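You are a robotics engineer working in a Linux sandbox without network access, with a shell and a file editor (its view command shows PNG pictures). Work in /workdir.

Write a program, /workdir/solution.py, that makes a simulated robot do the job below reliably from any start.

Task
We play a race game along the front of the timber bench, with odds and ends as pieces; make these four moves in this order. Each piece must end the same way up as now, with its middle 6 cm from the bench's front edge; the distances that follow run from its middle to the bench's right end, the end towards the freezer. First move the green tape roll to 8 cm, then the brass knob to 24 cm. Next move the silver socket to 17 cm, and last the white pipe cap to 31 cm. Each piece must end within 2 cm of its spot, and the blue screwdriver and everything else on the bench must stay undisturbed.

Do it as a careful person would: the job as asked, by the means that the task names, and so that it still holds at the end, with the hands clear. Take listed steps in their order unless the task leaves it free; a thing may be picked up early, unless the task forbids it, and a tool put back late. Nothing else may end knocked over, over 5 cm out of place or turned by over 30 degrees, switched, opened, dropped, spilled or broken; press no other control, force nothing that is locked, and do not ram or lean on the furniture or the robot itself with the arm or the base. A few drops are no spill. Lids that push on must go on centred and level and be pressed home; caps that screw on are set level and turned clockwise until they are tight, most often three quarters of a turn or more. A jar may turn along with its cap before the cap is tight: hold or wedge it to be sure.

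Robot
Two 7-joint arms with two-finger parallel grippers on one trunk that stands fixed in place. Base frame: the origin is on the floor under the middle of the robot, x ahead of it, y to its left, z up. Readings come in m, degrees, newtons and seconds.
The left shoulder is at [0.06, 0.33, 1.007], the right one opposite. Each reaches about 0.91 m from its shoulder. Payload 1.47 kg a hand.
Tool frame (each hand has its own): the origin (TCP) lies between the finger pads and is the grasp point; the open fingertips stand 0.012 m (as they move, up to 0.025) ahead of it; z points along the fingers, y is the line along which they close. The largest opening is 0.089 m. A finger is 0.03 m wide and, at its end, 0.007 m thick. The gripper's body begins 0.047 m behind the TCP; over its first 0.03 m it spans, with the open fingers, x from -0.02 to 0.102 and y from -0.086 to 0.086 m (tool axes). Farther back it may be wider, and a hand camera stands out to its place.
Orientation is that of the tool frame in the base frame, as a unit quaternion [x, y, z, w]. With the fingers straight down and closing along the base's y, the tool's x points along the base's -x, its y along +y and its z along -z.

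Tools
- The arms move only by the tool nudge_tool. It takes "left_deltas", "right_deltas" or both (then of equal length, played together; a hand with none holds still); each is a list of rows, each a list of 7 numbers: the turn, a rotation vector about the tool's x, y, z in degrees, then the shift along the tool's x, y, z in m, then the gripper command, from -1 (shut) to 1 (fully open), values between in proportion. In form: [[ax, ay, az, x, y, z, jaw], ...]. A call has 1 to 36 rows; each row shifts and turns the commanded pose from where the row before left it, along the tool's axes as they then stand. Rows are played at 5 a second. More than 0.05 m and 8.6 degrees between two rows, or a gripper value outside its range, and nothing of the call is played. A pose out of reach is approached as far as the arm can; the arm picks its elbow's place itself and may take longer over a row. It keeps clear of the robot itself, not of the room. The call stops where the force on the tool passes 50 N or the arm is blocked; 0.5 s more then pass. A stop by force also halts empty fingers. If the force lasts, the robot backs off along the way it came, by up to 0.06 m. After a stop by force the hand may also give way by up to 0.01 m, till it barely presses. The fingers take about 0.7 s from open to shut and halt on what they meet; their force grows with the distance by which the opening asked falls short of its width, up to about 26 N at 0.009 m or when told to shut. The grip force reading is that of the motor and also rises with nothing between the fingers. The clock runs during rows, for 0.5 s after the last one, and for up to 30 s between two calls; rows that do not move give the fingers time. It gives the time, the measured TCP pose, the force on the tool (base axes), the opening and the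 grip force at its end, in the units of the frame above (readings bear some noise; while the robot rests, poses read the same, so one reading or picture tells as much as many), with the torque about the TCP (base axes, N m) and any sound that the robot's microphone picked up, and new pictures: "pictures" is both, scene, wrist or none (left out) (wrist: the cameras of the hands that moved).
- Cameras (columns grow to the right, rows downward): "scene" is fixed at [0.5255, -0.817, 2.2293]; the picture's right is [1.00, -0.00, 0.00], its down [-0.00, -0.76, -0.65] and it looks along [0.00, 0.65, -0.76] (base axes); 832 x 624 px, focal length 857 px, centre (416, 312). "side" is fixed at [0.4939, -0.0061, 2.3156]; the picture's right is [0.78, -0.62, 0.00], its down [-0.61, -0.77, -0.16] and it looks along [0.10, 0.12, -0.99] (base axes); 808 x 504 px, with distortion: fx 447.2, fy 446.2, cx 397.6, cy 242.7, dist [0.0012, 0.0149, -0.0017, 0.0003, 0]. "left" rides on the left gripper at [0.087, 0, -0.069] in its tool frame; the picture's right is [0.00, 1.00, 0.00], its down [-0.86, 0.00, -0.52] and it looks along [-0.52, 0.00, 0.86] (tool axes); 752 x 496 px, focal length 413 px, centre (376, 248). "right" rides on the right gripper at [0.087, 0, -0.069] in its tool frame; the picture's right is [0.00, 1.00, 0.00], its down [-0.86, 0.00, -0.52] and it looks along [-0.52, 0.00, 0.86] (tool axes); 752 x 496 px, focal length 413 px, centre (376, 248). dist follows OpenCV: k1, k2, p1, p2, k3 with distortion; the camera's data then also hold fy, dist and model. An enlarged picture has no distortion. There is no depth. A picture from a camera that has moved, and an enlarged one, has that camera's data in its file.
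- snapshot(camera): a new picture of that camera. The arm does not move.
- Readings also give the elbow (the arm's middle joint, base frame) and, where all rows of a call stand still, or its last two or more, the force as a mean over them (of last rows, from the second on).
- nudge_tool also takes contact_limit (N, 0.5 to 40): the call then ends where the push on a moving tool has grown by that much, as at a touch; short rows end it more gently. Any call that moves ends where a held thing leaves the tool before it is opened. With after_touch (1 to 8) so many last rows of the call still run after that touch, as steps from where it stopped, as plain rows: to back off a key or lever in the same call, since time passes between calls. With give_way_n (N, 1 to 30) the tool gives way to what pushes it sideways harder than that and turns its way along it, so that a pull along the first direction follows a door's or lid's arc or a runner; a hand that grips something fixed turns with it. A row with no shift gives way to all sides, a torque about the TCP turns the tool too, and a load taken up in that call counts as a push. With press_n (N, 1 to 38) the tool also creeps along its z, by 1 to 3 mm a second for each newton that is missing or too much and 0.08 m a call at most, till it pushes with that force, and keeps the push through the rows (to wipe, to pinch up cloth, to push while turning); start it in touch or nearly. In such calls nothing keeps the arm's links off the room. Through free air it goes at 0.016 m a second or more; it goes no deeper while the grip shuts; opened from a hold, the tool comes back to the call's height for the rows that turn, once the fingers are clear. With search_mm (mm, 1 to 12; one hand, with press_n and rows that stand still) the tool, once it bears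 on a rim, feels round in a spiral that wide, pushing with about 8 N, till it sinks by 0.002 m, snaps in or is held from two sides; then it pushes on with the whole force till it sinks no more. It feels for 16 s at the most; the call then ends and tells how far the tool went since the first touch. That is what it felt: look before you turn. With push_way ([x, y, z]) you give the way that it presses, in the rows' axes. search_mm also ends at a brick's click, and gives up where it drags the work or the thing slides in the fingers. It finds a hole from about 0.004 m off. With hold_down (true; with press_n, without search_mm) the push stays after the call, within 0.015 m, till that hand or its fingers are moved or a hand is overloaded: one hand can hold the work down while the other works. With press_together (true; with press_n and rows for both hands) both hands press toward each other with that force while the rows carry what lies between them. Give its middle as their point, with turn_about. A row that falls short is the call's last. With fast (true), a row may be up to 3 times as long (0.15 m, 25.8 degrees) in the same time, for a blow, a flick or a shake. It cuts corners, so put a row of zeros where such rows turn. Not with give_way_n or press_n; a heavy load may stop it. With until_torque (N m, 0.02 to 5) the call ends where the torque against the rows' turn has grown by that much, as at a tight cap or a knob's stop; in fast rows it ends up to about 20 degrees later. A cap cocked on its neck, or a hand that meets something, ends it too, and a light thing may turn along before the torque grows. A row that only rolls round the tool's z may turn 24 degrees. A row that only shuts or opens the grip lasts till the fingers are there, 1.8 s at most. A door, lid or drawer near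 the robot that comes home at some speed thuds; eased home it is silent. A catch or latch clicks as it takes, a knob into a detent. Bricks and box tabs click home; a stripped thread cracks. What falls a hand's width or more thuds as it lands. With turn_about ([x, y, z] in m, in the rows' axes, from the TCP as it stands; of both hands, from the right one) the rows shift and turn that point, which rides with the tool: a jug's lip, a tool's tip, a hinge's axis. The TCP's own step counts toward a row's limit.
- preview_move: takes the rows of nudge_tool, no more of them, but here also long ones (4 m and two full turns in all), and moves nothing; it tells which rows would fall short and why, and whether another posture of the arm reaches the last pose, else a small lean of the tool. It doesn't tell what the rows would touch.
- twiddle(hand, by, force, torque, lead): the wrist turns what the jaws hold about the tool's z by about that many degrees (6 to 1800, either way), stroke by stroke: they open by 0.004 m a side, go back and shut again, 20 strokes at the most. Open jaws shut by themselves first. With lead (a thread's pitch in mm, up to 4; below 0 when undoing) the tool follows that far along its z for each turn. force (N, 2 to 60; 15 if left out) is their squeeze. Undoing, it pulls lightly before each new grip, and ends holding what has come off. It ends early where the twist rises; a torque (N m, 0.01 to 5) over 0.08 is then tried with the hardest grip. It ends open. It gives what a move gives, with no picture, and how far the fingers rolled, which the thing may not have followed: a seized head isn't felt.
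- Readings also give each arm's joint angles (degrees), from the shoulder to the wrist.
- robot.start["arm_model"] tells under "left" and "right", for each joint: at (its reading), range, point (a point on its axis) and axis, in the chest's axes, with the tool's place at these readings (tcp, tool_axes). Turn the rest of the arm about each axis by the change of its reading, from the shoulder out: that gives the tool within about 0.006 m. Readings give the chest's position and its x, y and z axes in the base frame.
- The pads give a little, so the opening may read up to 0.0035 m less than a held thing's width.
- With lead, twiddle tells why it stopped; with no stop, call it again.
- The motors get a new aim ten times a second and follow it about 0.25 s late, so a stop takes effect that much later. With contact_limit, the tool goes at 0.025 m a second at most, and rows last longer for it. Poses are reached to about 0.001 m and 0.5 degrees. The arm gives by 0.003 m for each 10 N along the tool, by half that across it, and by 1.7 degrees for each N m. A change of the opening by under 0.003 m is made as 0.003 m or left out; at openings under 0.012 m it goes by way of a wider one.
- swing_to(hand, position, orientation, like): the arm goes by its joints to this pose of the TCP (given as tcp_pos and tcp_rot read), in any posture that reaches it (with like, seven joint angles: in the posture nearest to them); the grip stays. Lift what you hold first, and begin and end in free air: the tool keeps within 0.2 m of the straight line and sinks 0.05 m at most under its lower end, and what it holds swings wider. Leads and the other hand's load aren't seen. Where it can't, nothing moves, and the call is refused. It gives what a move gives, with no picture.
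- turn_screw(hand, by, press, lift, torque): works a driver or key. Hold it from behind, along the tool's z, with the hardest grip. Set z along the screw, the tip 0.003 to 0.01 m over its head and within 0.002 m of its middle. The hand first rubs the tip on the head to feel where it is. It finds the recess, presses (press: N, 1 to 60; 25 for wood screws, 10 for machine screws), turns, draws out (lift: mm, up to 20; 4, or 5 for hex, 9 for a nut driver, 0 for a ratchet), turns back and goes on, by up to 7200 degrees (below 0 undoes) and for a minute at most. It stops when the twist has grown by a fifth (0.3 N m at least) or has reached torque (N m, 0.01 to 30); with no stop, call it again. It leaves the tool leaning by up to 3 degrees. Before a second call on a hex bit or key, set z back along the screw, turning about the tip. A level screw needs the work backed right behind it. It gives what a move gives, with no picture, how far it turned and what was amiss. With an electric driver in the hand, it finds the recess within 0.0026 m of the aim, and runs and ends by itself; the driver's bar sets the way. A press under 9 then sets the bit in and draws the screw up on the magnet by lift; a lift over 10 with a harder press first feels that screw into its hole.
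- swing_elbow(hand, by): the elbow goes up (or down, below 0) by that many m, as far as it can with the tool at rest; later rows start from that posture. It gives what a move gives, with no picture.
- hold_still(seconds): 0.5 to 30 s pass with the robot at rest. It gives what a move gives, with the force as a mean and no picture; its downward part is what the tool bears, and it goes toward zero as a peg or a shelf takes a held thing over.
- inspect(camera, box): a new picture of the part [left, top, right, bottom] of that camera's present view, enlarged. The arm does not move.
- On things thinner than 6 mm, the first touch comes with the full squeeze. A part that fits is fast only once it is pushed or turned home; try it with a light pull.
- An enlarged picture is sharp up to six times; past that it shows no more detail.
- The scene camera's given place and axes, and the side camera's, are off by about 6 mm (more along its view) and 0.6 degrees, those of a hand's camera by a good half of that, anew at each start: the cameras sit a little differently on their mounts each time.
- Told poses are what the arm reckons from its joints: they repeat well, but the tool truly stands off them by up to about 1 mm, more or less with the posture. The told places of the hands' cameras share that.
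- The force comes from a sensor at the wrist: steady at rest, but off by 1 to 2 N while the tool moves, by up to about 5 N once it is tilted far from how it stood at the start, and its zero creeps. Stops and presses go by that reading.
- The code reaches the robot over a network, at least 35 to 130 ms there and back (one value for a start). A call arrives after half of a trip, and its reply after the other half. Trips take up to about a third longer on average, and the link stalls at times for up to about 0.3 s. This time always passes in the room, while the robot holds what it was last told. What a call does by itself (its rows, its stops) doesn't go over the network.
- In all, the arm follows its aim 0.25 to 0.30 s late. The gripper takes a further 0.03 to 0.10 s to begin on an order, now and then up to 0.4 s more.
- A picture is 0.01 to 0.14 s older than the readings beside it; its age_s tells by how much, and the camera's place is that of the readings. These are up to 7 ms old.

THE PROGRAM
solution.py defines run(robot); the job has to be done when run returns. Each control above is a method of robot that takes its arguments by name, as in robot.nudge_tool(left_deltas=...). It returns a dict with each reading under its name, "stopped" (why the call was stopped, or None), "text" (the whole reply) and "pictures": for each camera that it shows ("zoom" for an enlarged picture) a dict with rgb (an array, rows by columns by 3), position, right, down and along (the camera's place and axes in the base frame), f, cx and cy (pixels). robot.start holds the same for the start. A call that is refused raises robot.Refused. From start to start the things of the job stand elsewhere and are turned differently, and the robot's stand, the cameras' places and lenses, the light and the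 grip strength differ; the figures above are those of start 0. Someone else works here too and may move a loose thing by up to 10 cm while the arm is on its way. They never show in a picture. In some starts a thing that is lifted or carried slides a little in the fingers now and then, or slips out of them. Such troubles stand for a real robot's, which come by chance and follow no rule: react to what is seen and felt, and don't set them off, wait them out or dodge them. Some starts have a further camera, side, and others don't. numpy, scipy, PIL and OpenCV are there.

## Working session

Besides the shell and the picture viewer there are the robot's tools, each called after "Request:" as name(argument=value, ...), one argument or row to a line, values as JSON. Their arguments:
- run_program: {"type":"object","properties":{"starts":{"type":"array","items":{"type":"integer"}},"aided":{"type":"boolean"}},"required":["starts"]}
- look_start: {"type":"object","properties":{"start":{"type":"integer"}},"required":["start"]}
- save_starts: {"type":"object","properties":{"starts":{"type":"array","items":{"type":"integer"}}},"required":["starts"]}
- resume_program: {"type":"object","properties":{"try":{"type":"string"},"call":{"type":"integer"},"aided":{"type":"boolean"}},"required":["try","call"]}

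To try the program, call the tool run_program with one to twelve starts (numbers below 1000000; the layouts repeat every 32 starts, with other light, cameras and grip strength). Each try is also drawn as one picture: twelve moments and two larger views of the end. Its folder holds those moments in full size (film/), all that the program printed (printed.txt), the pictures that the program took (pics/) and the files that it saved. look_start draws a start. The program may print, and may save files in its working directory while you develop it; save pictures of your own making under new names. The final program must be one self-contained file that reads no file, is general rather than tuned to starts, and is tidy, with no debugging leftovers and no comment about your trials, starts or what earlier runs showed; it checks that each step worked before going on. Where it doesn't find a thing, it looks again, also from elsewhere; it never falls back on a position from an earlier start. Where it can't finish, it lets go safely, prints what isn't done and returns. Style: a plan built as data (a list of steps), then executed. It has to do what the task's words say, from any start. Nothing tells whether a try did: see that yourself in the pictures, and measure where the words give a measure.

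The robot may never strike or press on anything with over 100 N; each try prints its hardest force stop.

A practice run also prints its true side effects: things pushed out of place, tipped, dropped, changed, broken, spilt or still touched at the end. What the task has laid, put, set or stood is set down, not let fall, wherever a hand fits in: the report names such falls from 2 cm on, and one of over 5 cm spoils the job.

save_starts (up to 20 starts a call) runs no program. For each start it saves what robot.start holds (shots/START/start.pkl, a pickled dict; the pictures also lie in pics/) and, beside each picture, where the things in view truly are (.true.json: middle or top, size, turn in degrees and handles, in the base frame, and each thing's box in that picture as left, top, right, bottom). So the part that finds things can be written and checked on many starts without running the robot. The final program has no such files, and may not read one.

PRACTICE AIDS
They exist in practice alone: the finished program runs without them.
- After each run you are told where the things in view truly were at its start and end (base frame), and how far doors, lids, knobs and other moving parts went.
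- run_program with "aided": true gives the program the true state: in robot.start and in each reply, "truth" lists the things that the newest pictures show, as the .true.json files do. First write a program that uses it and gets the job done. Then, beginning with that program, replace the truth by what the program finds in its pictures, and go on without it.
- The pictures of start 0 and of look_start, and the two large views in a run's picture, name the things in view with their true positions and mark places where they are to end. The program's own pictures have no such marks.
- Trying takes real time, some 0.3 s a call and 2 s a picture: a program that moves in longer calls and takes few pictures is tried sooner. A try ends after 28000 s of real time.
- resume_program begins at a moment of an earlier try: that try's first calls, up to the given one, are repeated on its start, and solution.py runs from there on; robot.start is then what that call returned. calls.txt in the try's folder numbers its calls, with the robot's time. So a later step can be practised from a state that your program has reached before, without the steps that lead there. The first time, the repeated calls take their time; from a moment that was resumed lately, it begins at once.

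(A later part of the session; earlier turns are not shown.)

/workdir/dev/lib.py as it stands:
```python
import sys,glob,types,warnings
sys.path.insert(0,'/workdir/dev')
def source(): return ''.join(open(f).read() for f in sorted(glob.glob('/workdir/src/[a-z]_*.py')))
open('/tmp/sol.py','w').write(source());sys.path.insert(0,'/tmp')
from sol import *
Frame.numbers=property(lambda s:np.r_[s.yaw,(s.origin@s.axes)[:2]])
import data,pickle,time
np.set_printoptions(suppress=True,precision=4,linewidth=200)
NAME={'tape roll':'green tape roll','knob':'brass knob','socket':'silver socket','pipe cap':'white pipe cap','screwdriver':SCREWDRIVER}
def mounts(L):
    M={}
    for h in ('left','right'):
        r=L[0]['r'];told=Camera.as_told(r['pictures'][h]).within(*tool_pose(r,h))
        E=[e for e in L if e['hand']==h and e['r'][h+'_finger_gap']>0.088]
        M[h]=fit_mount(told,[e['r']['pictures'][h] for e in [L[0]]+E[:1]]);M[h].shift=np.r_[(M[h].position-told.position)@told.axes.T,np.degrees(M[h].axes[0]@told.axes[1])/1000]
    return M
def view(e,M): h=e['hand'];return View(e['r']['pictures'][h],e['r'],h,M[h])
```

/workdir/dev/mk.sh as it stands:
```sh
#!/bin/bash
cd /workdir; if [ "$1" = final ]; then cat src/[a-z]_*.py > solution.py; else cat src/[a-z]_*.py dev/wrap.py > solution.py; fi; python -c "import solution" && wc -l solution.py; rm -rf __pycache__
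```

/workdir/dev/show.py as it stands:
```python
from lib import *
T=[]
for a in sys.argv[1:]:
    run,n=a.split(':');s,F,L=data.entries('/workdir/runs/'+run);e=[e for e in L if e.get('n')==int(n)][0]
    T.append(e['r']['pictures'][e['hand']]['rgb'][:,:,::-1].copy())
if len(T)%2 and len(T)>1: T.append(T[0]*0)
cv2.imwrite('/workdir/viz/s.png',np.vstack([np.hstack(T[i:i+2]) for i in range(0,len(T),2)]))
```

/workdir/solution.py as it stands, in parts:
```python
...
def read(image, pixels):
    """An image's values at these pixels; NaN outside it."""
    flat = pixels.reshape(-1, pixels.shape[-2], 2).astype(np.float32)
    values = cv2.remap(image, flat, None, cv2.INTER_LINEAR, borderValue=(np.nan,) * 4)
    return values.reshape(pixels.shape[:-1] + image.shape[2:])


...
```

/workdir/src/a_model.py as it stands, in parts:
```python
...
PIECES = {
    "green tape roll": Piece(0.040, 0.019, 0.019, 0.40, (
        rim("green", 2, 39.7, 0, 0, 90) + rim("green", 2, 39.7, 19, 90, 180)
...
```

Request:
run_program(
  starts=[1,4,10,12,21],
  aided=true,
)

```text
start 1: the program ran to its end; ended at 238 s after 120 calls; force stops 0; side effects: none; picture: runs/017_start1/film.png
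truly, at the start (base frame, m): tape roll middle [0.62, -0.064, 1.08], turned 97.0 degrees; cabinet knob middle [0.595, 0.068, 1.083], turned 117.0 degrees; socket middle [0.667, 0.242, 1.085], turned -17.0 degrees; pipe cap middle [0.694, 0.055, 1.081], turned 156.0 degrees; screwdriver middle [0.604, 0.306, 1.085], turned 86.0 degrees
truly, at the end (base frame, m): tape roll middle [0.641, -0.263, 1.08], turned 53.0 degrees; cabinet knob middle [0.637, -0.104, 1.083], turned 105.0 degrees; socket middle [0.642, -0.173, 1.085], turned -36.0 degrees; pipe cap middle [0.641, -0.032, 1.081], turned 159.0 degrees; screwdriver middle [0.604, 0.306, 1.085], turned 86.0 degrees; screwdriver middle [0.61, 0.55, 1.085], turned -90.0 degrees
truly, parts that move: black chest second drawer slides from 0 (shut) to 213 (open) mm: 0 at the start, 0 to 0 on the way, 0 at the end; black chest third drawer slides from 0 (shut) to 213 (open) mm: 0 at the start, 0 to 0 on the way, 0 at the end; black chest bottom drawer slides from 0 (shut) to 213 (open) mm: 0 at the start, 0 to 0 on the way, 0 at the end; black chest fourth drawer slides from 0 (shut) to 213 (open) mm: 0 at the start, 0 to 0 on the way, 0 at the end; black chest top drawer slides from 0 (shut) to 213 (open) mm: 0 at the start, 0 to 0 on the way, 0 at the end
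All four pieces stand on their spots.
calls 120 clock 237.7 cpu 39 stops 2 awk 2 frame -0.1 [ 0.5801 -0.3415]

start 4: the program ran to its end; ended at 234 s after 112 calls; force stops 0; side effects: none; picture: runs/017_start4/film.png
truly, at the start (base frame, m): tape roll middle [0.672, -0.05, 1.08], turned -177.0 degrees; cabinet knob middle [0.682, 0.035, 1.083], turned -180.0 degrees; socket middle [0.733, 0.181, 1.085], turned 61.0 degrees; pipe cap middle [0.736, 0.27, 1.081], turned 167.0 degrees; screwdriver middle [0.68, 0.246, 1.085], turned -90.0 degrees
truly, at the end (base frame, m): tape roll middle [0.689, -0.312, 1.08], turned 129.0 degrees; cabinet knob middle [0.689, -0.152, 1.083], turned 165.0 degrees; socket middle [0.692, -0.222, 1.085], turned 39.0 degrees; pipe cap middle [0.693, -0.081, 1.081], turned 122.0 degrees; screwdriver middle [0.68, 0.246, 1.085], turned -90.0 degrees; screwdriver middle [0.66, 0.5, 1.085], turned -90.0 degrees
truly, parts that move: black chest second drawer slides from 0 (shut) to 213 (open) mm: 0 at the start, 0 to 0 on the way, 0 at the end; black chest third drawer slides from 0 (shut) to 213 (open) mm: 0 at the start, 0 to 0 on the way, 0 at the end; black chest bottom drawer slides from 0 (shut) to 213 (open) mm: 0 at the start, 0 to 0 on the way, -0 at the end; black chest fourth drawer slides from 0 (shut) to 213 (open) mm: 0 at the start, 0 to 0 on the way, 0 at the end; black chest top drawer slides from 0 (shut) to 213 (open) mm: 0 at the start, 0 to 0 on the way, 0 at the end
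All four pieces stand on their spots.
calls 112 clock 234.2 cpu 38 stops 3 awk 2 frame -0.29 [ 0.629  -0.3875]

start 10: the program ran to its end; ended at 224 s after 112 calls; force stops 0; side effects: none; picture: runs/017_start10/film.png
truly, at the start (base frame, m): tape roll middle [0.646, -0.141, 1.08], turned 171.0 degrees; cabinet knob middle [0.676, -0.233, 1.083], turned 65.0 degrees; socket middle [0.681, 0.206, 1.085], turned 156.0 degrees; pipe cap middle [0.654, 0.07, 1.081], turned 106.0 degrees; screwdriver middle [0.6, 0.234, 1.085], turned -95.0 degrees
truly, at the end (base frame, m): tape roll middle [0.641, -0.309, 1.08], turned 176.0 degrees; cabinet knob middle [0.642, -0.149, 1.083], turned 71.0 degrees; socket middle [0.641, -0.22, 1.085], turned 142.0 degrees; pipe cap middle [0.64, -0.079, 1.081], turned 102.0 degrees; screwdriver middle [0.6, 0.234, 1.085], turned -95.0 degrees; screwdriver middle [0.61, 0.5, 1.085], turned -90.0 degrees
truly, parts that move: black chest second drawer slides from 0 (shut) to 213 (open) mm: 0 at the start, 0 to 0 on the way, 0 at the end; black chest third drawer slides from 0 (shut) to 213 (open) mm: 0 at the start, 0 to 0 on the way, 0 at the end; black chest bottom drawer slides from 0 (shut) to 213 (open) mm: 0 at the start, 0 to 0 on the way, 0 at the end; black chest fourth drawer slides from 0 (shut) to 213 (open) mm: 0 at the start, 0 to 0 on the way, 0 at the end; black chest top drawer slides from 0 (shut) to 213 (open) mm: 0 at the start, 0 to 0 on the way, 0 at the end
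All four pieces stand on their spots.
calls 112 clock 223.6 cpu 35 stops 1 awk 1 frame 0.28 [ 0.579  -0.3924]

start 12: the program ran to its end; ended at 98 s after 55 calls; force stops 0; side effects: none; picture: runs/017_start12/film.png
truly, at the start (base frame, m): tape roll middle [0.494, 0.378, 1.08], turned 148.0 degrees; cabinet knob middle [0.567, 0.323, 1.083], turned 153.0 degrees; socket middle [0.243, 0.617, 1.085], turned 33.0 degrees; pipe cap middle [0.375, 0.472, 1.081], turned -170.0 degrees; screwdriver middle [0.303, 0.629, 1.085], turned -45.0 degrees; black chest third drawer middle [0.486, 0.642, 1.305], slid to 0.0 (shut 0.0, open 0.213); black chest fourth drawer middle [0.489, 0.645, 1.377], slid to 0.0 (shut 0.0, open 0.213); black chest second drawer middle [0.485, 0.641, 1.22], slid to 0.0 (shut 0.0, open 0.213); black chest top drawer middle [0.489, 0.645, 1.436], slid to 0.0 (shut 0.0, open 0.213)
truly, at the end (base frame, m): tape roll middle [0.608, 0.349, 1.092], turned 146.0 degrees; cabinet knob middle [0.566, 0.322, 1.083], turned 154.0 degrees; socket middle [0.243, 0.617, 1.085], turned 33.0 degrees; pipe cap middle [0.375, 0.472, 1.081], turned -170.0 degrees; screwdriver middle [0.303, 0.629, 1.085], turned -45.0 degrees; black chest second drawer middle [0.485, 0.641, 1.22], slid to 0.0 (shut 0.0, open 0.213); black chest third drawer middle [0.486, 0.642, 1.305], slid to 0.0 (shut 0.0, open 0.213); black chest bottom drawer middle [0.484, 0.64, 1.126], slid to 0.0 (shut 0.0, open 0.213); black chest fourth drawer middle [0.489, 0.645, 1.377], slid to 0.0 (shut 0.0, open 0.213); black chest top drawer middle [0.489, 0.645, 1.436], slid to 0.0 (shut 0.0, open 0.213)
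truly, parts that move: black chest third drawer slides from 0 (shut) to 213 (open) mm: 0 at the start, 0 to 0 on the way, 0 at the end; black chest fourth drawer slides from 0 (shut) to 213 (open) mm: 0 at the start, 0 to 0 on the way, 0 at the end; black chest second drawer slides from 0 (shut) to 213 (open) mm: 0 at the start, 0 to 0 on the way, 0 at the end; black chest top drawer slides from 0 (shut) to 213 (open) mm: 0 at the start, 0 to 0 on the way, 0 at the end; black chest bottom drawer slides from 0 (shut) to 213 (open) mm: 0 at the start, 0 to 0 on the way, 0 at the end
Could not move the green tape roll to 8 cm: can't find the green tape roll standing on the bench
Not done: move the green tape roll to 8 cm; move the brass knob to 24 cm; move the silver socket to 17 cm; move the white pipe cap to 31 cm; check that every piece stands on its spot
calls 55 clock 97.5 cpu 22 stops 0 awk 0 frame 45.11 [ 0.5792 -0.3413]

start 21: the program ran to its end; ended at 223 s after 114 calls; force stops 0; side effects: none; picture: runs/017_start21/film.png
truly, at the start (base frame, m): tape roll middle [0.625, -0.226, 1.08], turned 92.0 degrees; cabinet knob middle [0.618, -0.043, 1.083], turned 146.0 degrees; socket middle [0.609, 0.226, 1.085], turned 105.0 degrees; pipe cap middle [0.691, -0.048, 1.081], turned 116.0 degrees; screwdriver middle [0.665, 0.18, 1.085], turned -90.0 degrees; black chest second drawer middle [0.796, 0.06, 1.22], slid to 0.0 (shut 0.0, open 0.213); black chest third drawer middle [0.798, 0.06, 1.305], slid to 0.0 (shut 0.0, open 0.213); black chest bottom drawer middle [0.795, 0.06, 1.126], slid to 0.0 (shut 0.0, open 0.213); black chest fourth drawer middle [0.801, 0.06, 1.377], slid to 0.0 (shut 0.0, open 0.213); black chest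 top drawer middle [0.802, 0.06, 1.436], slid to 0.0 (shut 0.0, open 0.213)
truly, at the end (base frame, m): tape roll middle [0.641, -0.312, 1.08], turned 63.0 degrees; cabinet knob middle [0.642, -0.152, 1.083], turned 145.0 degrees; socket middle [0.641, -0.222, 1.085], turned 69.0 degrees; pipe cap middle [0.64, -0.082, 1.081], turned 113.0 degrees; screwdriver middle [0.665, 0.18, 1.085], turned -90.0 degrees; screwdriver middle [0.61, 0.5, 1.085], turned -90.0 degrees
truly, parts that move: black chest second drawer slides from 0 (shut) to 213 (open) mm: 0 at the start, 0 to 0 on the way, 0 at the end; black chest third drawer slides from 0 (shut) to 213 (open) mm: 0 at the start, 0 to 0 on the way, 0 at the end; black chest bottom drawer slides from 0 (shut) to 213 (open) mm: 0 at the start, 0 to 0 on the way, 0 at the end; black chest fourth drawer slides from 0 (shut) to 213 (open) mm: 0 at the start, 0 to 0 on the way, 0 at the end; black chest top drawer slides from 0 (shut) to 213 (open) mm: 0 at the start, 0 to 0 on the way, 0 at the end
All four pieces stand on their spots.
calls 114 clock 223.2 cpu 35 stops 3 awk 3 frame 0.26 [ 0.5794 -0.3939]
```

```bash
cd /workdir; grep -v "see \(silver\|white\|driver\)" runs/017_start12/dev.txt | sed -n '/TRIP/,$p' | cut -c1-175 | head -32; for s in 1 4 10; do grep -A4 -B4 "LOST" runs/017_start$s/dev.txt | grep "TRUTH\|LOST" | grep -A3 -B2 socket | cut -c1-120 | head -6; done; N=$(grep -m1 -o "^[0-9]* snap left move/settle/attempt/look_for/search" runs/017_start12/dev.txt | cut -d' ' -f1); python dev/show.py 017_start12:$((N-2)) 017_start12:$N
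```

```text
   TRIP green tape roll left c0.0 [0.036 0.258] [0.06 0.08] [ 0.039  0.258  0.022 25.     0.   ] [ 0.063  0.08   0.022 25.     0.   ]
10 23s l nudge move/view_of/bring/travel 16 [-0.0012  0.1682  0.1517 10.1    -0.    ]  gap 0.0888 F [ 0.   0.2 -0.1] j [  50    1  -41   76   -8   98 -127]
11 snap left move/view_of/picture
      see green tape roll [0.0364 0.2583] q0.98 err [-0.8  0.2] 
      see brass knob [0.0478 0.1669] q0.95 err [-2.  -0.7] 
   TRIP green tape roll left c0.0 [0.036 0.258] [0.06 0.08] [ 0.039  0.258  0.022 25.     0.   ] [ 0.063  0.08   0.022 25.     0.   ]
12 26s l nudge move/settle/attempt/hover/bring/travel 7 [ 0.0183  0.2578  0.0673 24.9    -0.1   ]  gap 0.0888 F [-0.1  0.1 -0.1] j [  49  -30  -32  118  -38   79 -111]
13 snap left move/settle/attempt/picture
      see green tape roll [0.0366 0.258 ] q0.98 err [-0.6 -0.1] 
      see brass knob [0.0478 0.1674] q0.84 err [-1.9 -0.2] 
14 29s l nudge move/settle/attempt/hover/bring/travel 2 [ 0.0185  0.2581  0.0673 24.8    -0.1   ]  gap 0.0888 F [-0.1  0.1 -0.1] j [  49  -30  -32  117  -38   79 -111]
15 32s l nudge move/settle/attempt/take 11 [ 0.04    0.2589  0.0221 25.1    -0.1   ]  gap 0.0888 F [-0.1  0.   0.1] j [  48  -28  -36  123  -40   71 -111]
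16 33s l nudge move/settle/attempt/take/set_gap 1 [ 0.0399  0.2588  0.0223 25.1     0.4   ]  gap 0.0797 F [0.  0.  0.3] j [  48  -28  -36  123  -40   71 -111]
17 38s l nudge move/settle/attempt/carry 20 [ 0.088   0.1579  0.067  25.1    -0.2   ]  gap 0.0797 F [ 0.   0.1 -0.5] j [  53   -1  -46   96  -22   70 -123]
      TRUTH green tape roll [0.038 0.259 0.01 ] -> [0.086 0.158 0.054] tilt 0
18 39s l nudge move/settle/attempt/carry/set_gap 1 [ 0.0878  0.1579  0.0669 25.1    -0.2   ]  gap 0.0888 F [-0.2  0.2 -0.1] j [  53   -1  -46   96  -22   70 -123]
      TRUTH green tape roll [0.086 0.158 0.054] -> [0.098 0.158 0.023] tilt 20
   LOST at [ 0.088  0.159  0.067 25.     0.   ]
19 40s l nudge move/settle/attempt/carry/set_gap 1 [ 0.0878  0.1579  0.0668 25.1    -0.2   ]  gap 0.0679 F [-0.1  0.2 -0.2] j [  53   -1  -46   96  -22   70 -123]
      TRUTH green tape roll [0.098 0.158 0.023] -> [0.097 0.157 0.022] tilt 20
20 42s l nudge move/settle/attempt/let_go/set_gap 1 [ 0.0878  0.1579  0.0669 25.1    -0.2   ]  gap 0.0888 F [ 0.   0.1 -0.2] j [  53   -1  -46   96  -22   70 -123]
      TRUTH green tape roll [0.097 0.157 0.022] -> [0.097 0.157 0.022] tilt 20
21 43s l nudge move/settle/attempt/let_go 6 [ 0.0669  0.1583  0.1116 25.1    -0.2   ]  gap 0.0888 F [-0.1  0.2 -0.3] j [  54   -2  -44   90  -22   78 -123]
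      TRUTH green tape roll [0.097 0.157 0.022] -> [0.097 0.157 0.022] tilt 20
      TRUTH green tape roll [0.097 0.157 0.022] -> [0.097 0.157 0.022] tilt 20
22 snap left move/settle/attempt/picture
      see green tape roll [0.0964 0.1536] q0.37 err [-0.7 -3.2] (rejected)
      see brass knob [0.047  0.1673] q0.90 err [-1.3 -0.3] 
23 46s l nudge move/settle/attempt/look_for/search/view_of/bring/travel 7 [ 0.0105  0.1581  0.1501 10.1    -0.2   ]  gap 0.0888 F [-0.1  0.1  0. ] j [  51    5  -45   72   -4 
      TRUTH green tape roll [0.097 0.157 0.022] -> [0.097 0.157 0.022] tilt 20
      TRUTH green tape roll [0.097 0.157 0.022] -> [0.097 0.157 0.022] tilt 20
24 snap left move/settle/attempt/look_for/search/view_of/picture
   LOST at [ 0.059  0.316  0.043 25.     4.444]
      TRUTH brass knob [0.058 0.321 0.013] -> [0.059 0.316 0.014] tilt 0
      TRUTH silver socket [0.086 0.585 0.015] -> [0.097 0.25  0.049] tilt 0
      TRUTH brass knob [0.062 0.24  0.013] -> [0.057 0.239 0.013] tilt 0
      TRUTH silver socket [0.097 0.25  0.049] -> [0.093 0.245 0.015] tilt 0
   LOST at [  0.092   0.252   0.064  40.    -23.333]
   LOST at [ 0.057  0.327  0.043 30.     7.105]
      TRUTH brass knob [0.059 0.332 0.013] -> [0.06  0.329 0.014] tilt 0
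      TRUTH silver socket [0.103 0.572 0.015] -> [0.095 0.242 0.047] tilt 0
      TRUTH brass knob [0.064 0.239 0.013] -> [0.061 0.239 0.013] tilt 0
      TRUTH silver socket [0.095 0.242 0.047] -> [0.122 0.245 0.015] tilt 0
   LOST at [  0.088   0.244   0.074  50.    -24.878]
   LOST at [ 0.054  0.22   0.043 25.    -1.667]
      TRUTH brass knob [0.055 0.217 0.013] -> [0.055 0.22  0.014] tilt 0
      TRUTH silver socket [0.106 0.267 0.047] -> [0.107 0.237 0.059] tilt 0
      TRUTH silver socket [0.107 0.237 0.059] -> [0.099 0.202 0.015] tilt 0
   LOST at [  0.09    0.244   0.075  45.    -25.116]
      TRUTH white pipe cap [0.075 0.459 0.011] -> [0.063 0.379 0.023] tilt 0
```

View /workdir/viz/s.png

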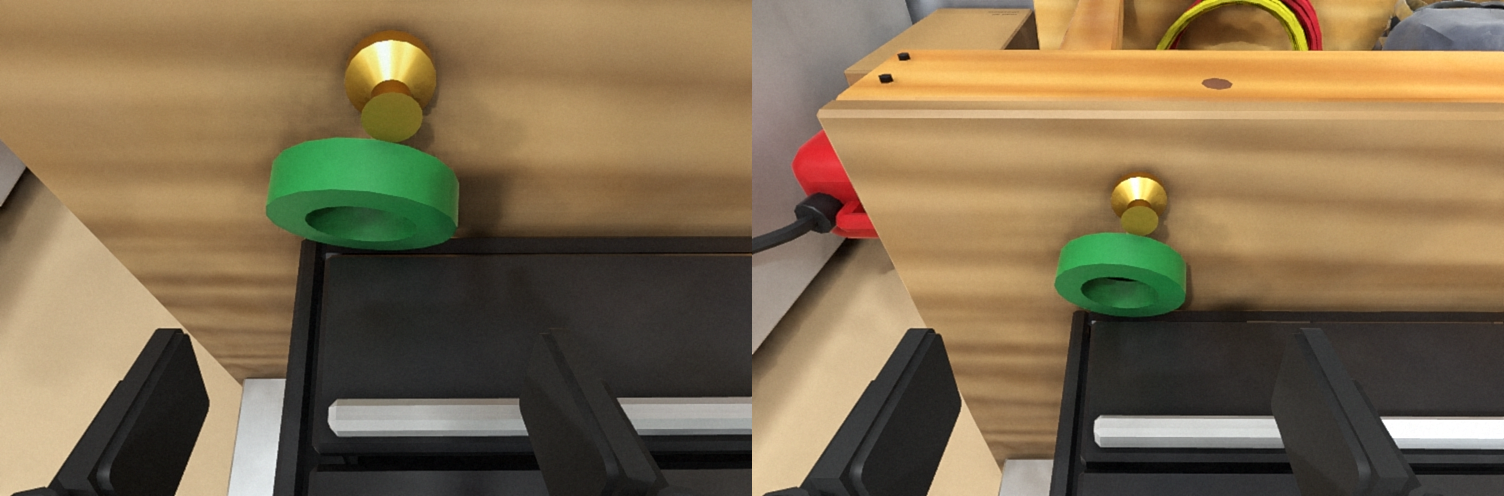

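```bash
cd /workdir; sed -n '/^# ================= DEV: lose/,$p' solution.py > dev/lose.py; sed -i 's/Piece(0.040, 0.019, 0.019, 0.40, (/Piece(0.040, 0.019, 0.019, 0.30, (/' src/a_model.py; dev/mk.sh; (echo; cat dev/lose.py) >> solution.py; grep -c "_lossy_go" solution.py
```

```text
1012 solution.py
2
```

Request:
run_program(
  starts=[12,44,9],
  aided=true,
)

```text
start 12: the program ran to its end; ended at 199 s after 108 calls; force stops 0; side effects: none; picture: runs/018_start12/film.png
truly, at the start (base frame, m): tape roll middle [0.494, 0.378, 1.08], turned 148.0 degrees; cabinet knob middle [0.567, 0.323, 1.083], turned 153.0 degrees; socket middle [0.243, 0.617, 1.085], turned 33.0 degrees; pipe cap middle [0.375, 0.472, 1.081], turned -170.0 degrees; screwdriver middle [0.303, 0.629, 1.085], turned -45.0 degrees; black chest third drawer middle [0.486, 0.642, 1.305], slid to 0.0 (shut 0.0, open 0.213); black chest fourth drawer middle [0.489, 0.645, 1.377], slid to 0.0 (shut 0.0, open 0.213); black chest second drawer middle [0.485, 0.641, 1.22], slid to 0.0 (shut 0.0, open 0.213); black chest top drawer middle [0.489, 0.645, 1.436], slid to 0.0 (shut 0.0, open 0.213)
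truly, at the end (base frame, m): tape roll middle [0.637, 0.265, 1.08], turned 149.0 degrees; cabinet knob middle [0.523, 0.381, 1.083], turned 148.0 degrees; socket middle [0.574, 0.331, 1.085], turned 26.0 degrees; pipe cap middle [0.474, 0.432, 1.081], turned -159.0 degrees; screwdriver middle [0.303, 0.629, 1.085], turned -45.0 degrees; black chest second drawer middle [0.485, 0.641, 1.22], slid to 0.0 (shut 0.0, open 0.213); black chest third drawer middle [0.486, 0.642, 1.305], slid to 0.0 (shut 0.0, open 0.213); black chest bottom drawer middle [0.484, 0.64, 1.126], slid to -0.0 (shut 0.0, open 0.213); black chest fourth drawer middle [0.489, 0.645, 1.377], slid to 0.0 (shut 0.0, open 0.213); black chest top drawer middle [0.489, 0.645, 1.436], slid to 0.0 (shut 0.0, open 0.213)
truly, parts that move: black chest third drawer slides from 0 (shut) to 213 (open) mm: 0 at the start, 0 to 0 on the way, 0 at the end; black chest fourth drawer slides from 0 (shut) to 213 (open) mm: 0 at the start, 0 to 0 on the way, 0 at the end; black chest second drawer slides from 0 (shut) to 213 (open) mm: 0 at the start, 0 to 0 on the way, 0 at the end; black chest top drawer slides from 0 (shut) to 213 (open) mm: 0 at the start, 0 to 0 on the way, 0 at the end; black chest bottom drawer slides from 0 (shut) to 213 (open) mm: 0 at the start, 0 to 0 on the way, -0 at the end
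All four pieces stand on their spots.
calls 108 clock 198.4 cpu 38 stops 2 awk 2 frame 45.06 [ 0.5789 -0.3415]

start 44: the program ran to its end; ended at 191 s after 106 calls; force stops 0; side effects: none; picture: runs/018_start44/film.png
truly, at the start (base frame, m): tape roll middle [0.494, 0.378, 1.08], turned 148.0 degrees; cabinet knob middle [0.567, 0.323, 1.083], turned 153.0 degrees; socket middle [0.243, 0.617, 1.085], turned 33.0 degrees; pipe cap middle [0.375, 0.472, 1.081], turned -170.0 degrees; screwdriver middle [0.303, 0.629, 1.085], turned -45.0 degrees; black chest third drawer middle [0.486, 0.642, 1.305], slid to 0.0 (shut 0.0, open 0.213); black chest fourth drawer middle [0.489, 0.645, 1.377], slid to 0.0 (shut 0.0, open 0.213); black chest second drawer middle [0.485, 0.641, 1.22], slid to 0.0 (shut 0.0, open 0.213); black chest top drawer middle [0.489, 0.645, 1.436], slid to 0.0 (shut 0.0, open 0.213)
truly, at the end (base frame, m): tape roll middle [0.635, 0.268, 1.08], turned 144.0 degrees; cabinet knob middle [0.523, 0.383, 1.083], turned 146.0 degrees; socket middle [0.573, 0.334, 1.085], turned 27.0 degrees; pipe cap middle [0.472, 0.432, 1.081], turned -167.0 degrees; screwdriver middle [0.303, 0.629, 1.085], turned -45.0 degrees; black chest second drawer middle [0.485, 0.641, 1.22], slid to 0.0 (shut 0.0, open 0.213); black chest third drawer middle [0.486, 0.642, 1.305], slid to 0.0 (shut 0.0, open 0.213); black chest bottom drawer middle [0.484, 0.64, 1.126], slid to 0.0 (shut 0.0, open 0.213); black chest fourth drawer middle [0.489, 0.645, 1.377], slid to 0.0 (shut 0.0, open 0.213); black chest top drawer middle [0.489, 0.645, 1.436], slid to 0.0 (shut 0.0, open 0.213)
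truly, parts that move: black chest third drawer slides from 0 (shut) to 213 (open) mm: 0 at the start, 0 to 0 on the way, 0 at the end; black chest fourth drawer slides from 0 (shut) to 213 (open) mm: 0 at the start, 0 to 0 on the way, 0 at the end; black chest second drawer slides from 0 (shut) to 213 (open) mm: 0 at the start, 0 to 0 on the way, 0 at the end; black chest top drawer slides from 0 (shut) to 213 (open) mm: 0 at the start, 0 to 0 on the way, 0 at the end; black chest bottom drawer slides from 0 (shut) to 213 (open) mm: 0 at the start, 0 to 0 on the way, 0 at the end
All four pieces stand on their spots.
calls 106 clock 191.1 cpu 36 stops 2 awk 2 frame 45.02 [ 0.5795 -0.3393]

start 9: the program ran to its end; ended at 251 s after 120 calls; force stops 0; side effects: none; picture: runs/018_start9/film.png
truly, at the start (base frame, m): tape roll middle [0.668, -0.05, 1.08], turned -112.0 degrees; cabinet knob middle [0.609, 0.057, 1.083], turned -29.0 degrees; socket middle [0.697, 0.169, 1.085], turned -9.0 degrees; pipe cap middle [0.683, 0.38, 1.081], turned -73.0 degrees; screwdriver middle [0.621, 0.331, 1.085], turned -88.0 degrees
truly, at the end (base frame, m): tape roll middle [0.641, -0.26, 1.08], turned -148.0 degrees; cabinet knob middle [0.639, -0.098, 1.083], turned -42.0 degrees; socket middle [0.641, -0.169, 1.085], turned 4.0 degrees; pipe cap middle [0.642, -0.027, 1.081], turned -91.0 degrees; screwdriver middle [0.621, 0.331, 1.085], turned -88.0 degrees; screwdriver middle [0.61, 0.55, 1.085], turned -90.0 degrees
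truly, parts that move: black chest second drawer slides from 0 (shut) to 213 (open) mm: 0 at the start, 0 to 0 on the way, 0 at the end; black chest third drawer slides from 0 (shut) to 213 (open) mm: 0 at the start, 0 to 0 on the way, 0 at the end; black chest bottom drawer slides from 0 (shut) to 213 (open) mm: 0 at the start, 0 to 0 on the way, 0 at the end; black chest fourth drawer slides from 0 (shut) to 213 (open) mm: 0 at the start, 0 to 0 on the way, 0 at the end; black chest top drawer slides from 0 (shut) to 213 (open) mm: 0 at the start, 0 to 0 on the way, 0 at the end
All four pieces stand on their spots.
calls 120 clock 251.1 cpu 42 stops 3 awk 2 frame 0.09 [ 0.5796 -0.3404]
```

```bash
cd /workdir; python dev/digest.py 018 | grep -v "set_gap [a-z]* \[.*tilt [01]$\|tilt 20" | cut -c1-150; sed -n '/LOST/,$p' runs/018_start12/dev.txt | grep -v "see \(silver\|white\|driver\)" | sed -n 12,34p | cut -c1-140
```

```text
018_start12 snaps 26 j7min -128.0 err {'roll': 5.8, 'knob': 2.2, 'cap': 2.0, 'socket': 2.2, 'driver': 2.3}
     #18 carry/set_gap roll [0.087, 0.16, 0.055]->[0.096, 0.158, 0.023] tilt 21
     #19 carry/set_gap roll [0.096, 0.158, 0.023]->[0.096, 0.158, 0.023] tilt 21
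     #20 let_go/set_gap roll [0.096, 0.158, 0.023]->[0.096, 0.158, 0.023] tilt 21
     #21 attempt/let_go roll [0.096, 0.158, 0.023]->[0.096, 0.158, 0.023] tilt 21
     #21 attempt/let_go roll [0.096, 0.158, 0.023]->[0.096, 0.158, 0.023] tilt 21
     #23 bring/travel roll [0.096, 0.158, 0.023]->[0.096, 0.158, 0.023] tilt 21
     #23 bring/travel roll [0.096, 0.158, 0.023]->[0.096, 0.158, 0.023] tilt 21
     #25 bring/travel roll [0.096, 0.158, 0.023]->[0.096, 0.158, 0.023] tilt 21
     #25 bring/travel roll [0.096, 0.158, 0.023]->[0.096, 0.158, 0.023] tilt 21
     #27 bring/travel roll [0.096, 0.158, 0.023]->[0.096, 0.158, 0.023] tilt 21
     #28 attempt/take roll [0.096, 0.158, 0.023]->[0.096, 0.159, 0.023] tilt 21
     #29 take/set_gap roll [0.096, 0.159, 0.023]->[0.097, 0.161, 0.023] tilt 21
     #30 attempt/carry roll [0.097, 0.161, 0.023]->[0.059, 0.08, 0.035] tilt 21
     #31 carry/lower roll [0.059, 0.08, 0.035]->[0.059, 0.08, 0.023] tilt 21
     #68 carry/lower STOP the force on the tool changed by as much at [0.062, 0.357, 0.042] gap 0.0343 F[0.0, 0.0, -0.0]
     #92 carry/lower STOP the force on the tool changed by as much at [0.048, 0.355, 0.042] gap 0.0312 F[0.0, 1.0, -0.0]
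018_start44 snaps 25 j7min -128.0 err {'roll': 1.7, 'knob': 2.2, 'cap': 2.1, 'socket': 2.1, 'driver': 1.5}
     #66 carry/lower STOP the force on the tool changed by as much at [0.065, 0.357, 0.043] gap 0.0344 F[1.0, 0.0, 0.0]
     #90 carry/lower STOP the force on the tool changed by as much at [0.049, 0.35, 0.043] gap 0.0312 F[0.0, 0.0, -0.0]
018_start9 snaps 28 j7min -175.0 err {'roll': 23.9, 'knob': 2.1, 'socket': 2.2, 'cap': 2.8, 'driver': 2.9}
     #16 bring/travel roll [0.088, 0.289, 0.01]->[0.089, 0.35, 0.01] tilt 0
     #16 bring/travel roll [0.089, 0.35, 0.01]->[0.089, 0.364, 0.01] tilt 0
     #17 snap see roll q0.82 err   0.8 -23.9
     #28 carry/lower STOP the force on the tool changed by as much at [0.061, 0.216, 0.035] gap 0.0784 F[0.0, 0.0, 1.0]
     #75 carry/set_gap STOP the held thing left the tool; the comman at [0.091, 0.252, 0.055] gap 0.0218 F[1.0, -1.0, 1.0]
     #83 snap move/settle/attempt/look_for/search/view_of/picture
     #103 carry/lower STOP the force on the tool changed by as much at [0.054, 0.509, 0.043] gap 0.0314 F[1.0, -1.0, 1.0]
   TRIP green tape roll left c0.0 [0.093 0.153] [0.06 0.08] [ 0.096  0.153  0.022 25.     0.   ] [ 0.063  0.08   0.022 25.     0.   ]
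23 46s l nudge move/settle/attempt/hover/bring/travel 6 [ 0.0754  0.1533  0.0667 25.2    -0.1   ]  gap 0.0888 F [-0.2  0.1  0.1] j [  54   -
      TRUTH green tape roll [0.096 0.158 0.023] -> [0.096 0.158 0.023] tilt 21
      TRUTH green tape roll [0.096 0.158 0.023] -> [0.096 0.158 0.023] tilt 21
24 snap left move/settle/attempt/picture
      see green tape roll [0.0962 0.1614] q0.30 err [-0.   3.8] 
      see brass knob [0.048  0.1688] q0.78 err [-1.5  1.2] 
   TRIP green tape roll left c0.0 [0.096 0.161] [0.06 0.08] [ 0.099  0.161  0.022 25.     0.   ] [ 0.063  0.08   0.022 25.     0.   ]
25 48s l nudge move/settle/attempt/hover/bring/travel 2 [ 0.0777  0.1604  0.0671 25.2    -0.1   ]  gap 0.0888 F [ 0.   0.  -0.2] j [  53   -
      TRUTH green tape roll [0.096 0.158 0.023] -> [0.096 0.158 0.023] tilt 21
      TRUTH green tape roll [0.096 0.158 0.023] -> [0.096 0.158 0.023] tilt 21
26 snap left move/settle/attempt/picture
      see green tape roll [0.097  0.1615] q0.32 err [0.8 3.8] 
      see brass knob [0.0488 0.1679] q0.76 err [-0.8  0.3] 
27 51s l nudge move/settle/attempt/hover/bring/travel 2 [ 0.0794  0.162   0.0677 24.4    -0.1   ]  gap 0.0888 F [ 0.   0.1 -0.2] j [  53   -
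      TRUTH green tape roll [0.096 0.158 0.023] -> [0.096 0.158 0.023] tilt 21
28 54s l nudge move/settle/attempt/take 11 [ 0.1011  0.1618  0.0221 25.3     0.4   ]  gap 0.0888 F [ 0.   0.  -0.1] j [  51    0  -46  103  
      TRUTH green tape roll [0.096 0.158 0.023] -> [0.096 0.159 0.023] tilt 21
29 55s l nudge move/settle/attempt/take/set_gap 1 [ 0.1009  0.1618  0.0226 25.3     0.4   ]  gap 0.0804 F [-0.1 -0.1  0.8] j [  51    0  -46
      TRUTH green tape roll [0.096 0.159 0.023] -> [0.097 0.161 0.023] tilt 21
30 59s l nudge move/settle/attempt/carry 15 [ 0.0625  0.0798  0.0346 24.9    -0.2   ]  gap 0.0804 F [ 0.   0.3 -0.7] j [  55   12  -47   90 
      TRUTH green tape roll [0.097 0.161 0.023] -> [0.059 0.08  0.035] tilt 21
31 61s l nudge move/settle/attempt/carry/lower 6 [ 0.0631  0.0798  0.0225 25.2    -0.2   ]  gap 0.0804 F [0.1 0.2 0.6] j [  55   12  -47   9
```

```bash
cd /workdir; dev/mk.sh final; python -m pyflakes solution.py 2>&1 | head; awk 'length>120{print FILENAME": "FNR": "length}' solution.py; grep -n -i "truth\|open(\|pickle\|debug\|trial\|dev\b\|earlier run\|print(" solution.py; python - <<'EOF'
import ast,re
s=open('/workdir/solution.py').read();t=ast.parse(s)
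names=[n.name for n in ast.walk(t) if isinstance(n,(ast.FunctionDef,ast.ClassDef))]+[x.id for n in t.body if isinstance(n,ast.Assign) for x in n.targets if isinstance(x,ast.Name)]
print('used once only:',[n for n in names if len(re.findall(r'\b'+n+r'\b',s))<2])
EOF
sed -n '/^class Job/,$p' solution.py | sed -n '/def take_in/,$p' | sed -n '1,22p;44,60p;108,200p'
```

```text
936 solution.py
python3.13: No module named pyflakes
928:            print(f"Could not {words}: {reason}")
929:            print("Not done: " + "; ".join(words for words, _, _ in PLAN[number:]))
932:        print("All four pieces stand on their spots.")
936:        print(f"Could not take the hands clear: {reason}")
used once only: []
    def take_in(self, view):
        """Notes the things that a view shows, where it shows them better than before or elsewhere."""
        camera = view.camera.within(self.frame.origin, self.frame.axes)
        colours = view.colours(camera)
        finds = {name: find_piece(piece, camera, colours) for name, piece in PIECES.items()}
        finds[SCREWDRIVER] = find_screwdriver(camera, colours)
        claimed = []  # one thing can pass for another, so a place goes to its best match
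        for name, (place, match) in sorted(finds.items(), key=lambda find: -find[1][1]):
            if match < (PIECES[name].least_match if name in PIECES else SCREWDRIVER_LEAST_MATCH):
                continue
            if any(lump.distance(np.r_[place[:2], 0]) < 0.008 for lump in claimed):
                continue
            claimed += lumps_of(name, place)
            sight = camera.position - [*place[:2], 0.015]
            sighting = Sighting(place, 0.004 * (sight @ sight) / sight[2] / match, match)
            if name not in self.seen or sighting.outdoes(self.seen[name]):
                self.seen[name] = sighting

    def search(self, names, near=0.4):
        """Looks from one place after another, the nearest first, till all these things are found."""
        lookouts = sorted([near, 0.08, 0.2, 0.32, 0.44, 0.56, 0.68, 0.76], key=lambda v: abs(v - near))
        for stand_off, v in itertools.product((0.05, 0.11), lookouts):
        start = self.seen[name].place if start is None else start
        lumps = self.lumps(name, without)
        grip = best_grip(PIECES[name], start, end, lumps, self.effort)
        room = min(lump.distance(np.r_[end, 0], PIECES[name].radius) for lump in lumps)
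        return grip if room > 0.003 else replace(grip, cost=np.inf)

    def free_places(self, name, near):
        """A few roomy places for a piece, the nearest to v = near first."""
        places = grid((0.05, 0.09), np.arange(0.06, 0.75, 0.03), [0])
        room = np.min([lump.distance(places, PIECES[name].radius) for lump in self.lumps(name)], 0)
        return sorted(places[room > 0.02, :2], key=lambda place: abs(place[1] - near))[:8]

    def due(self):
        """The earliest piece that is off its spot; one that has been seen on it gets more leeway."""
        for name, spot in self.spots.items():
            leeway = self.STRAYED if name in self.placed else self.CLOSE_ENOUGH
            if np.linalg.norm(self.seen[name].place - spot) > leeway:
            if arm.miss(self.frame, path[-1]) > 0.007:
                self.awkward.append((grip.hand, grip.drop))
            self.lower(arm, grip.drop[2])
        self.seen[name] = Sighting(arm.pose(self.frame)[:2], np.inf, 0)

    def lower(self, arm, height):
        pose = arm.pose(self.frame)
        arm.go(self.frame, [raised(pose, height - 0.0005 - pose[2])], 0.003, contact_limit=7)

    def attempt(self, due):
        """Goes over the next piece to move, and moves it if things still lie where they were seen."""
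        name, grip = self.next_trip(due)
        if not self.hover(grip):
            return
        place = self.look_for(name, self.arms[grip.hand].picture())
        if np.linalg.norm(place - grip.start) > 0.008 or self.due() != due:
            return
        grip = self.grip_for(name, grip.end)
        if grip.cost == np.inf or not self.hover(grip):
            return
        arm = self.arms[grip.hand]
        if self.take(grip):
            self.carry(name, grip)
        arm.let_go(self.frame)
        self.look_for(name, arm.picture())

    def settle(self):
        """Works on the earliest piece that is off its spot, till none is."""
        for _ in range(self.ATTEMPTS):
            if not self.due():
                return
            self.attempt(self.due())
        if self.due():
            raise Stuck(f"the {self.due()} won't stay on its spot")

    # --- the steps

    def unwind_wrists(self):
        """Rolls a hand the long way round if its last joint would run out on the way to the pieces."""
        for arm in self.arms.values():
            if arm.last_joint() > 0:
                arm.go(self.frame, [self.rest_pose(arm, 0, outward) for outward in (-40, -180, -320)], 0.035)
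            if arm.last_joint() > 0:
                raise Stuck(f"the {arm.hand} wrist won't turn")

    def survey(self):
        """Fixes the bench's front edge and right end, and finds the things of the game."""
        for v, stand_off in ((0.2, 0.12), (0.08, 0.14), (0.33, 0.16)):
            first = self.view_of(v, stand_off)
            frame, plainness = fit_bench(self.frame, first)
            if plainness > 0.3:
                break
        else:
            raise Stuck("can't make out the bench's edges")
        self.frame = frame
        views = [self.view_of(v) for v in (0.16, 0.4, 0.64)]
        self.frame = straighten_bench(self.frame, [first, *views])
        for view in views:
            self.take_in(view)
        self.search([*PIECES, SCREWDRIVER])

    def move(self, name, spot):
        """Brings a piece to its spot, and sees it stand there."""
        self.spots[name] = np.array(spot)
        hand = self.next_trip(name)[1].hand
        self.take_in(self.view_of((self.seen[name].place[1] + spot[1]) / 2, favourite=hand))
        self.settle()

    def check(self):
        """Looks at all the pieces once more, and puts back any that has left its spot."""
        for _ in range(3):
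            for name in self.spots:
                del self.seen[name]
            self.search(self.spots, np.mean([spot[1] for spot in self.spots.values()]))
            if not self.due():
                return
            self.settle()
        raise Stuck("the pieces keep leaving their spots")

    def clear_hands(self):
        for arm in self.arms.values():
            if arm.holding:
                self.lower(arm, holding_pose(arm.holding, 0, 0, *arm.pose(self.frame)[3:], 0)[2])
                arm.let_go(self.frame)
        for arm in sorted(self.arms.values(), key=lambda arm: -arm.pose(self.frame)[0]):
            self.park(arm)


FROM_FRONT_EDGE = 0.06
PLAN = [
    ("get the wrists ready", Job.unwind_wrists, ()),
    ("find the bench and the pieces", Job.survey, ()),
    ("move the green tape roll to 8 cm", Job.move, ("green tape roll", (FROM_FRONT_EDGE, 0.08))),
```

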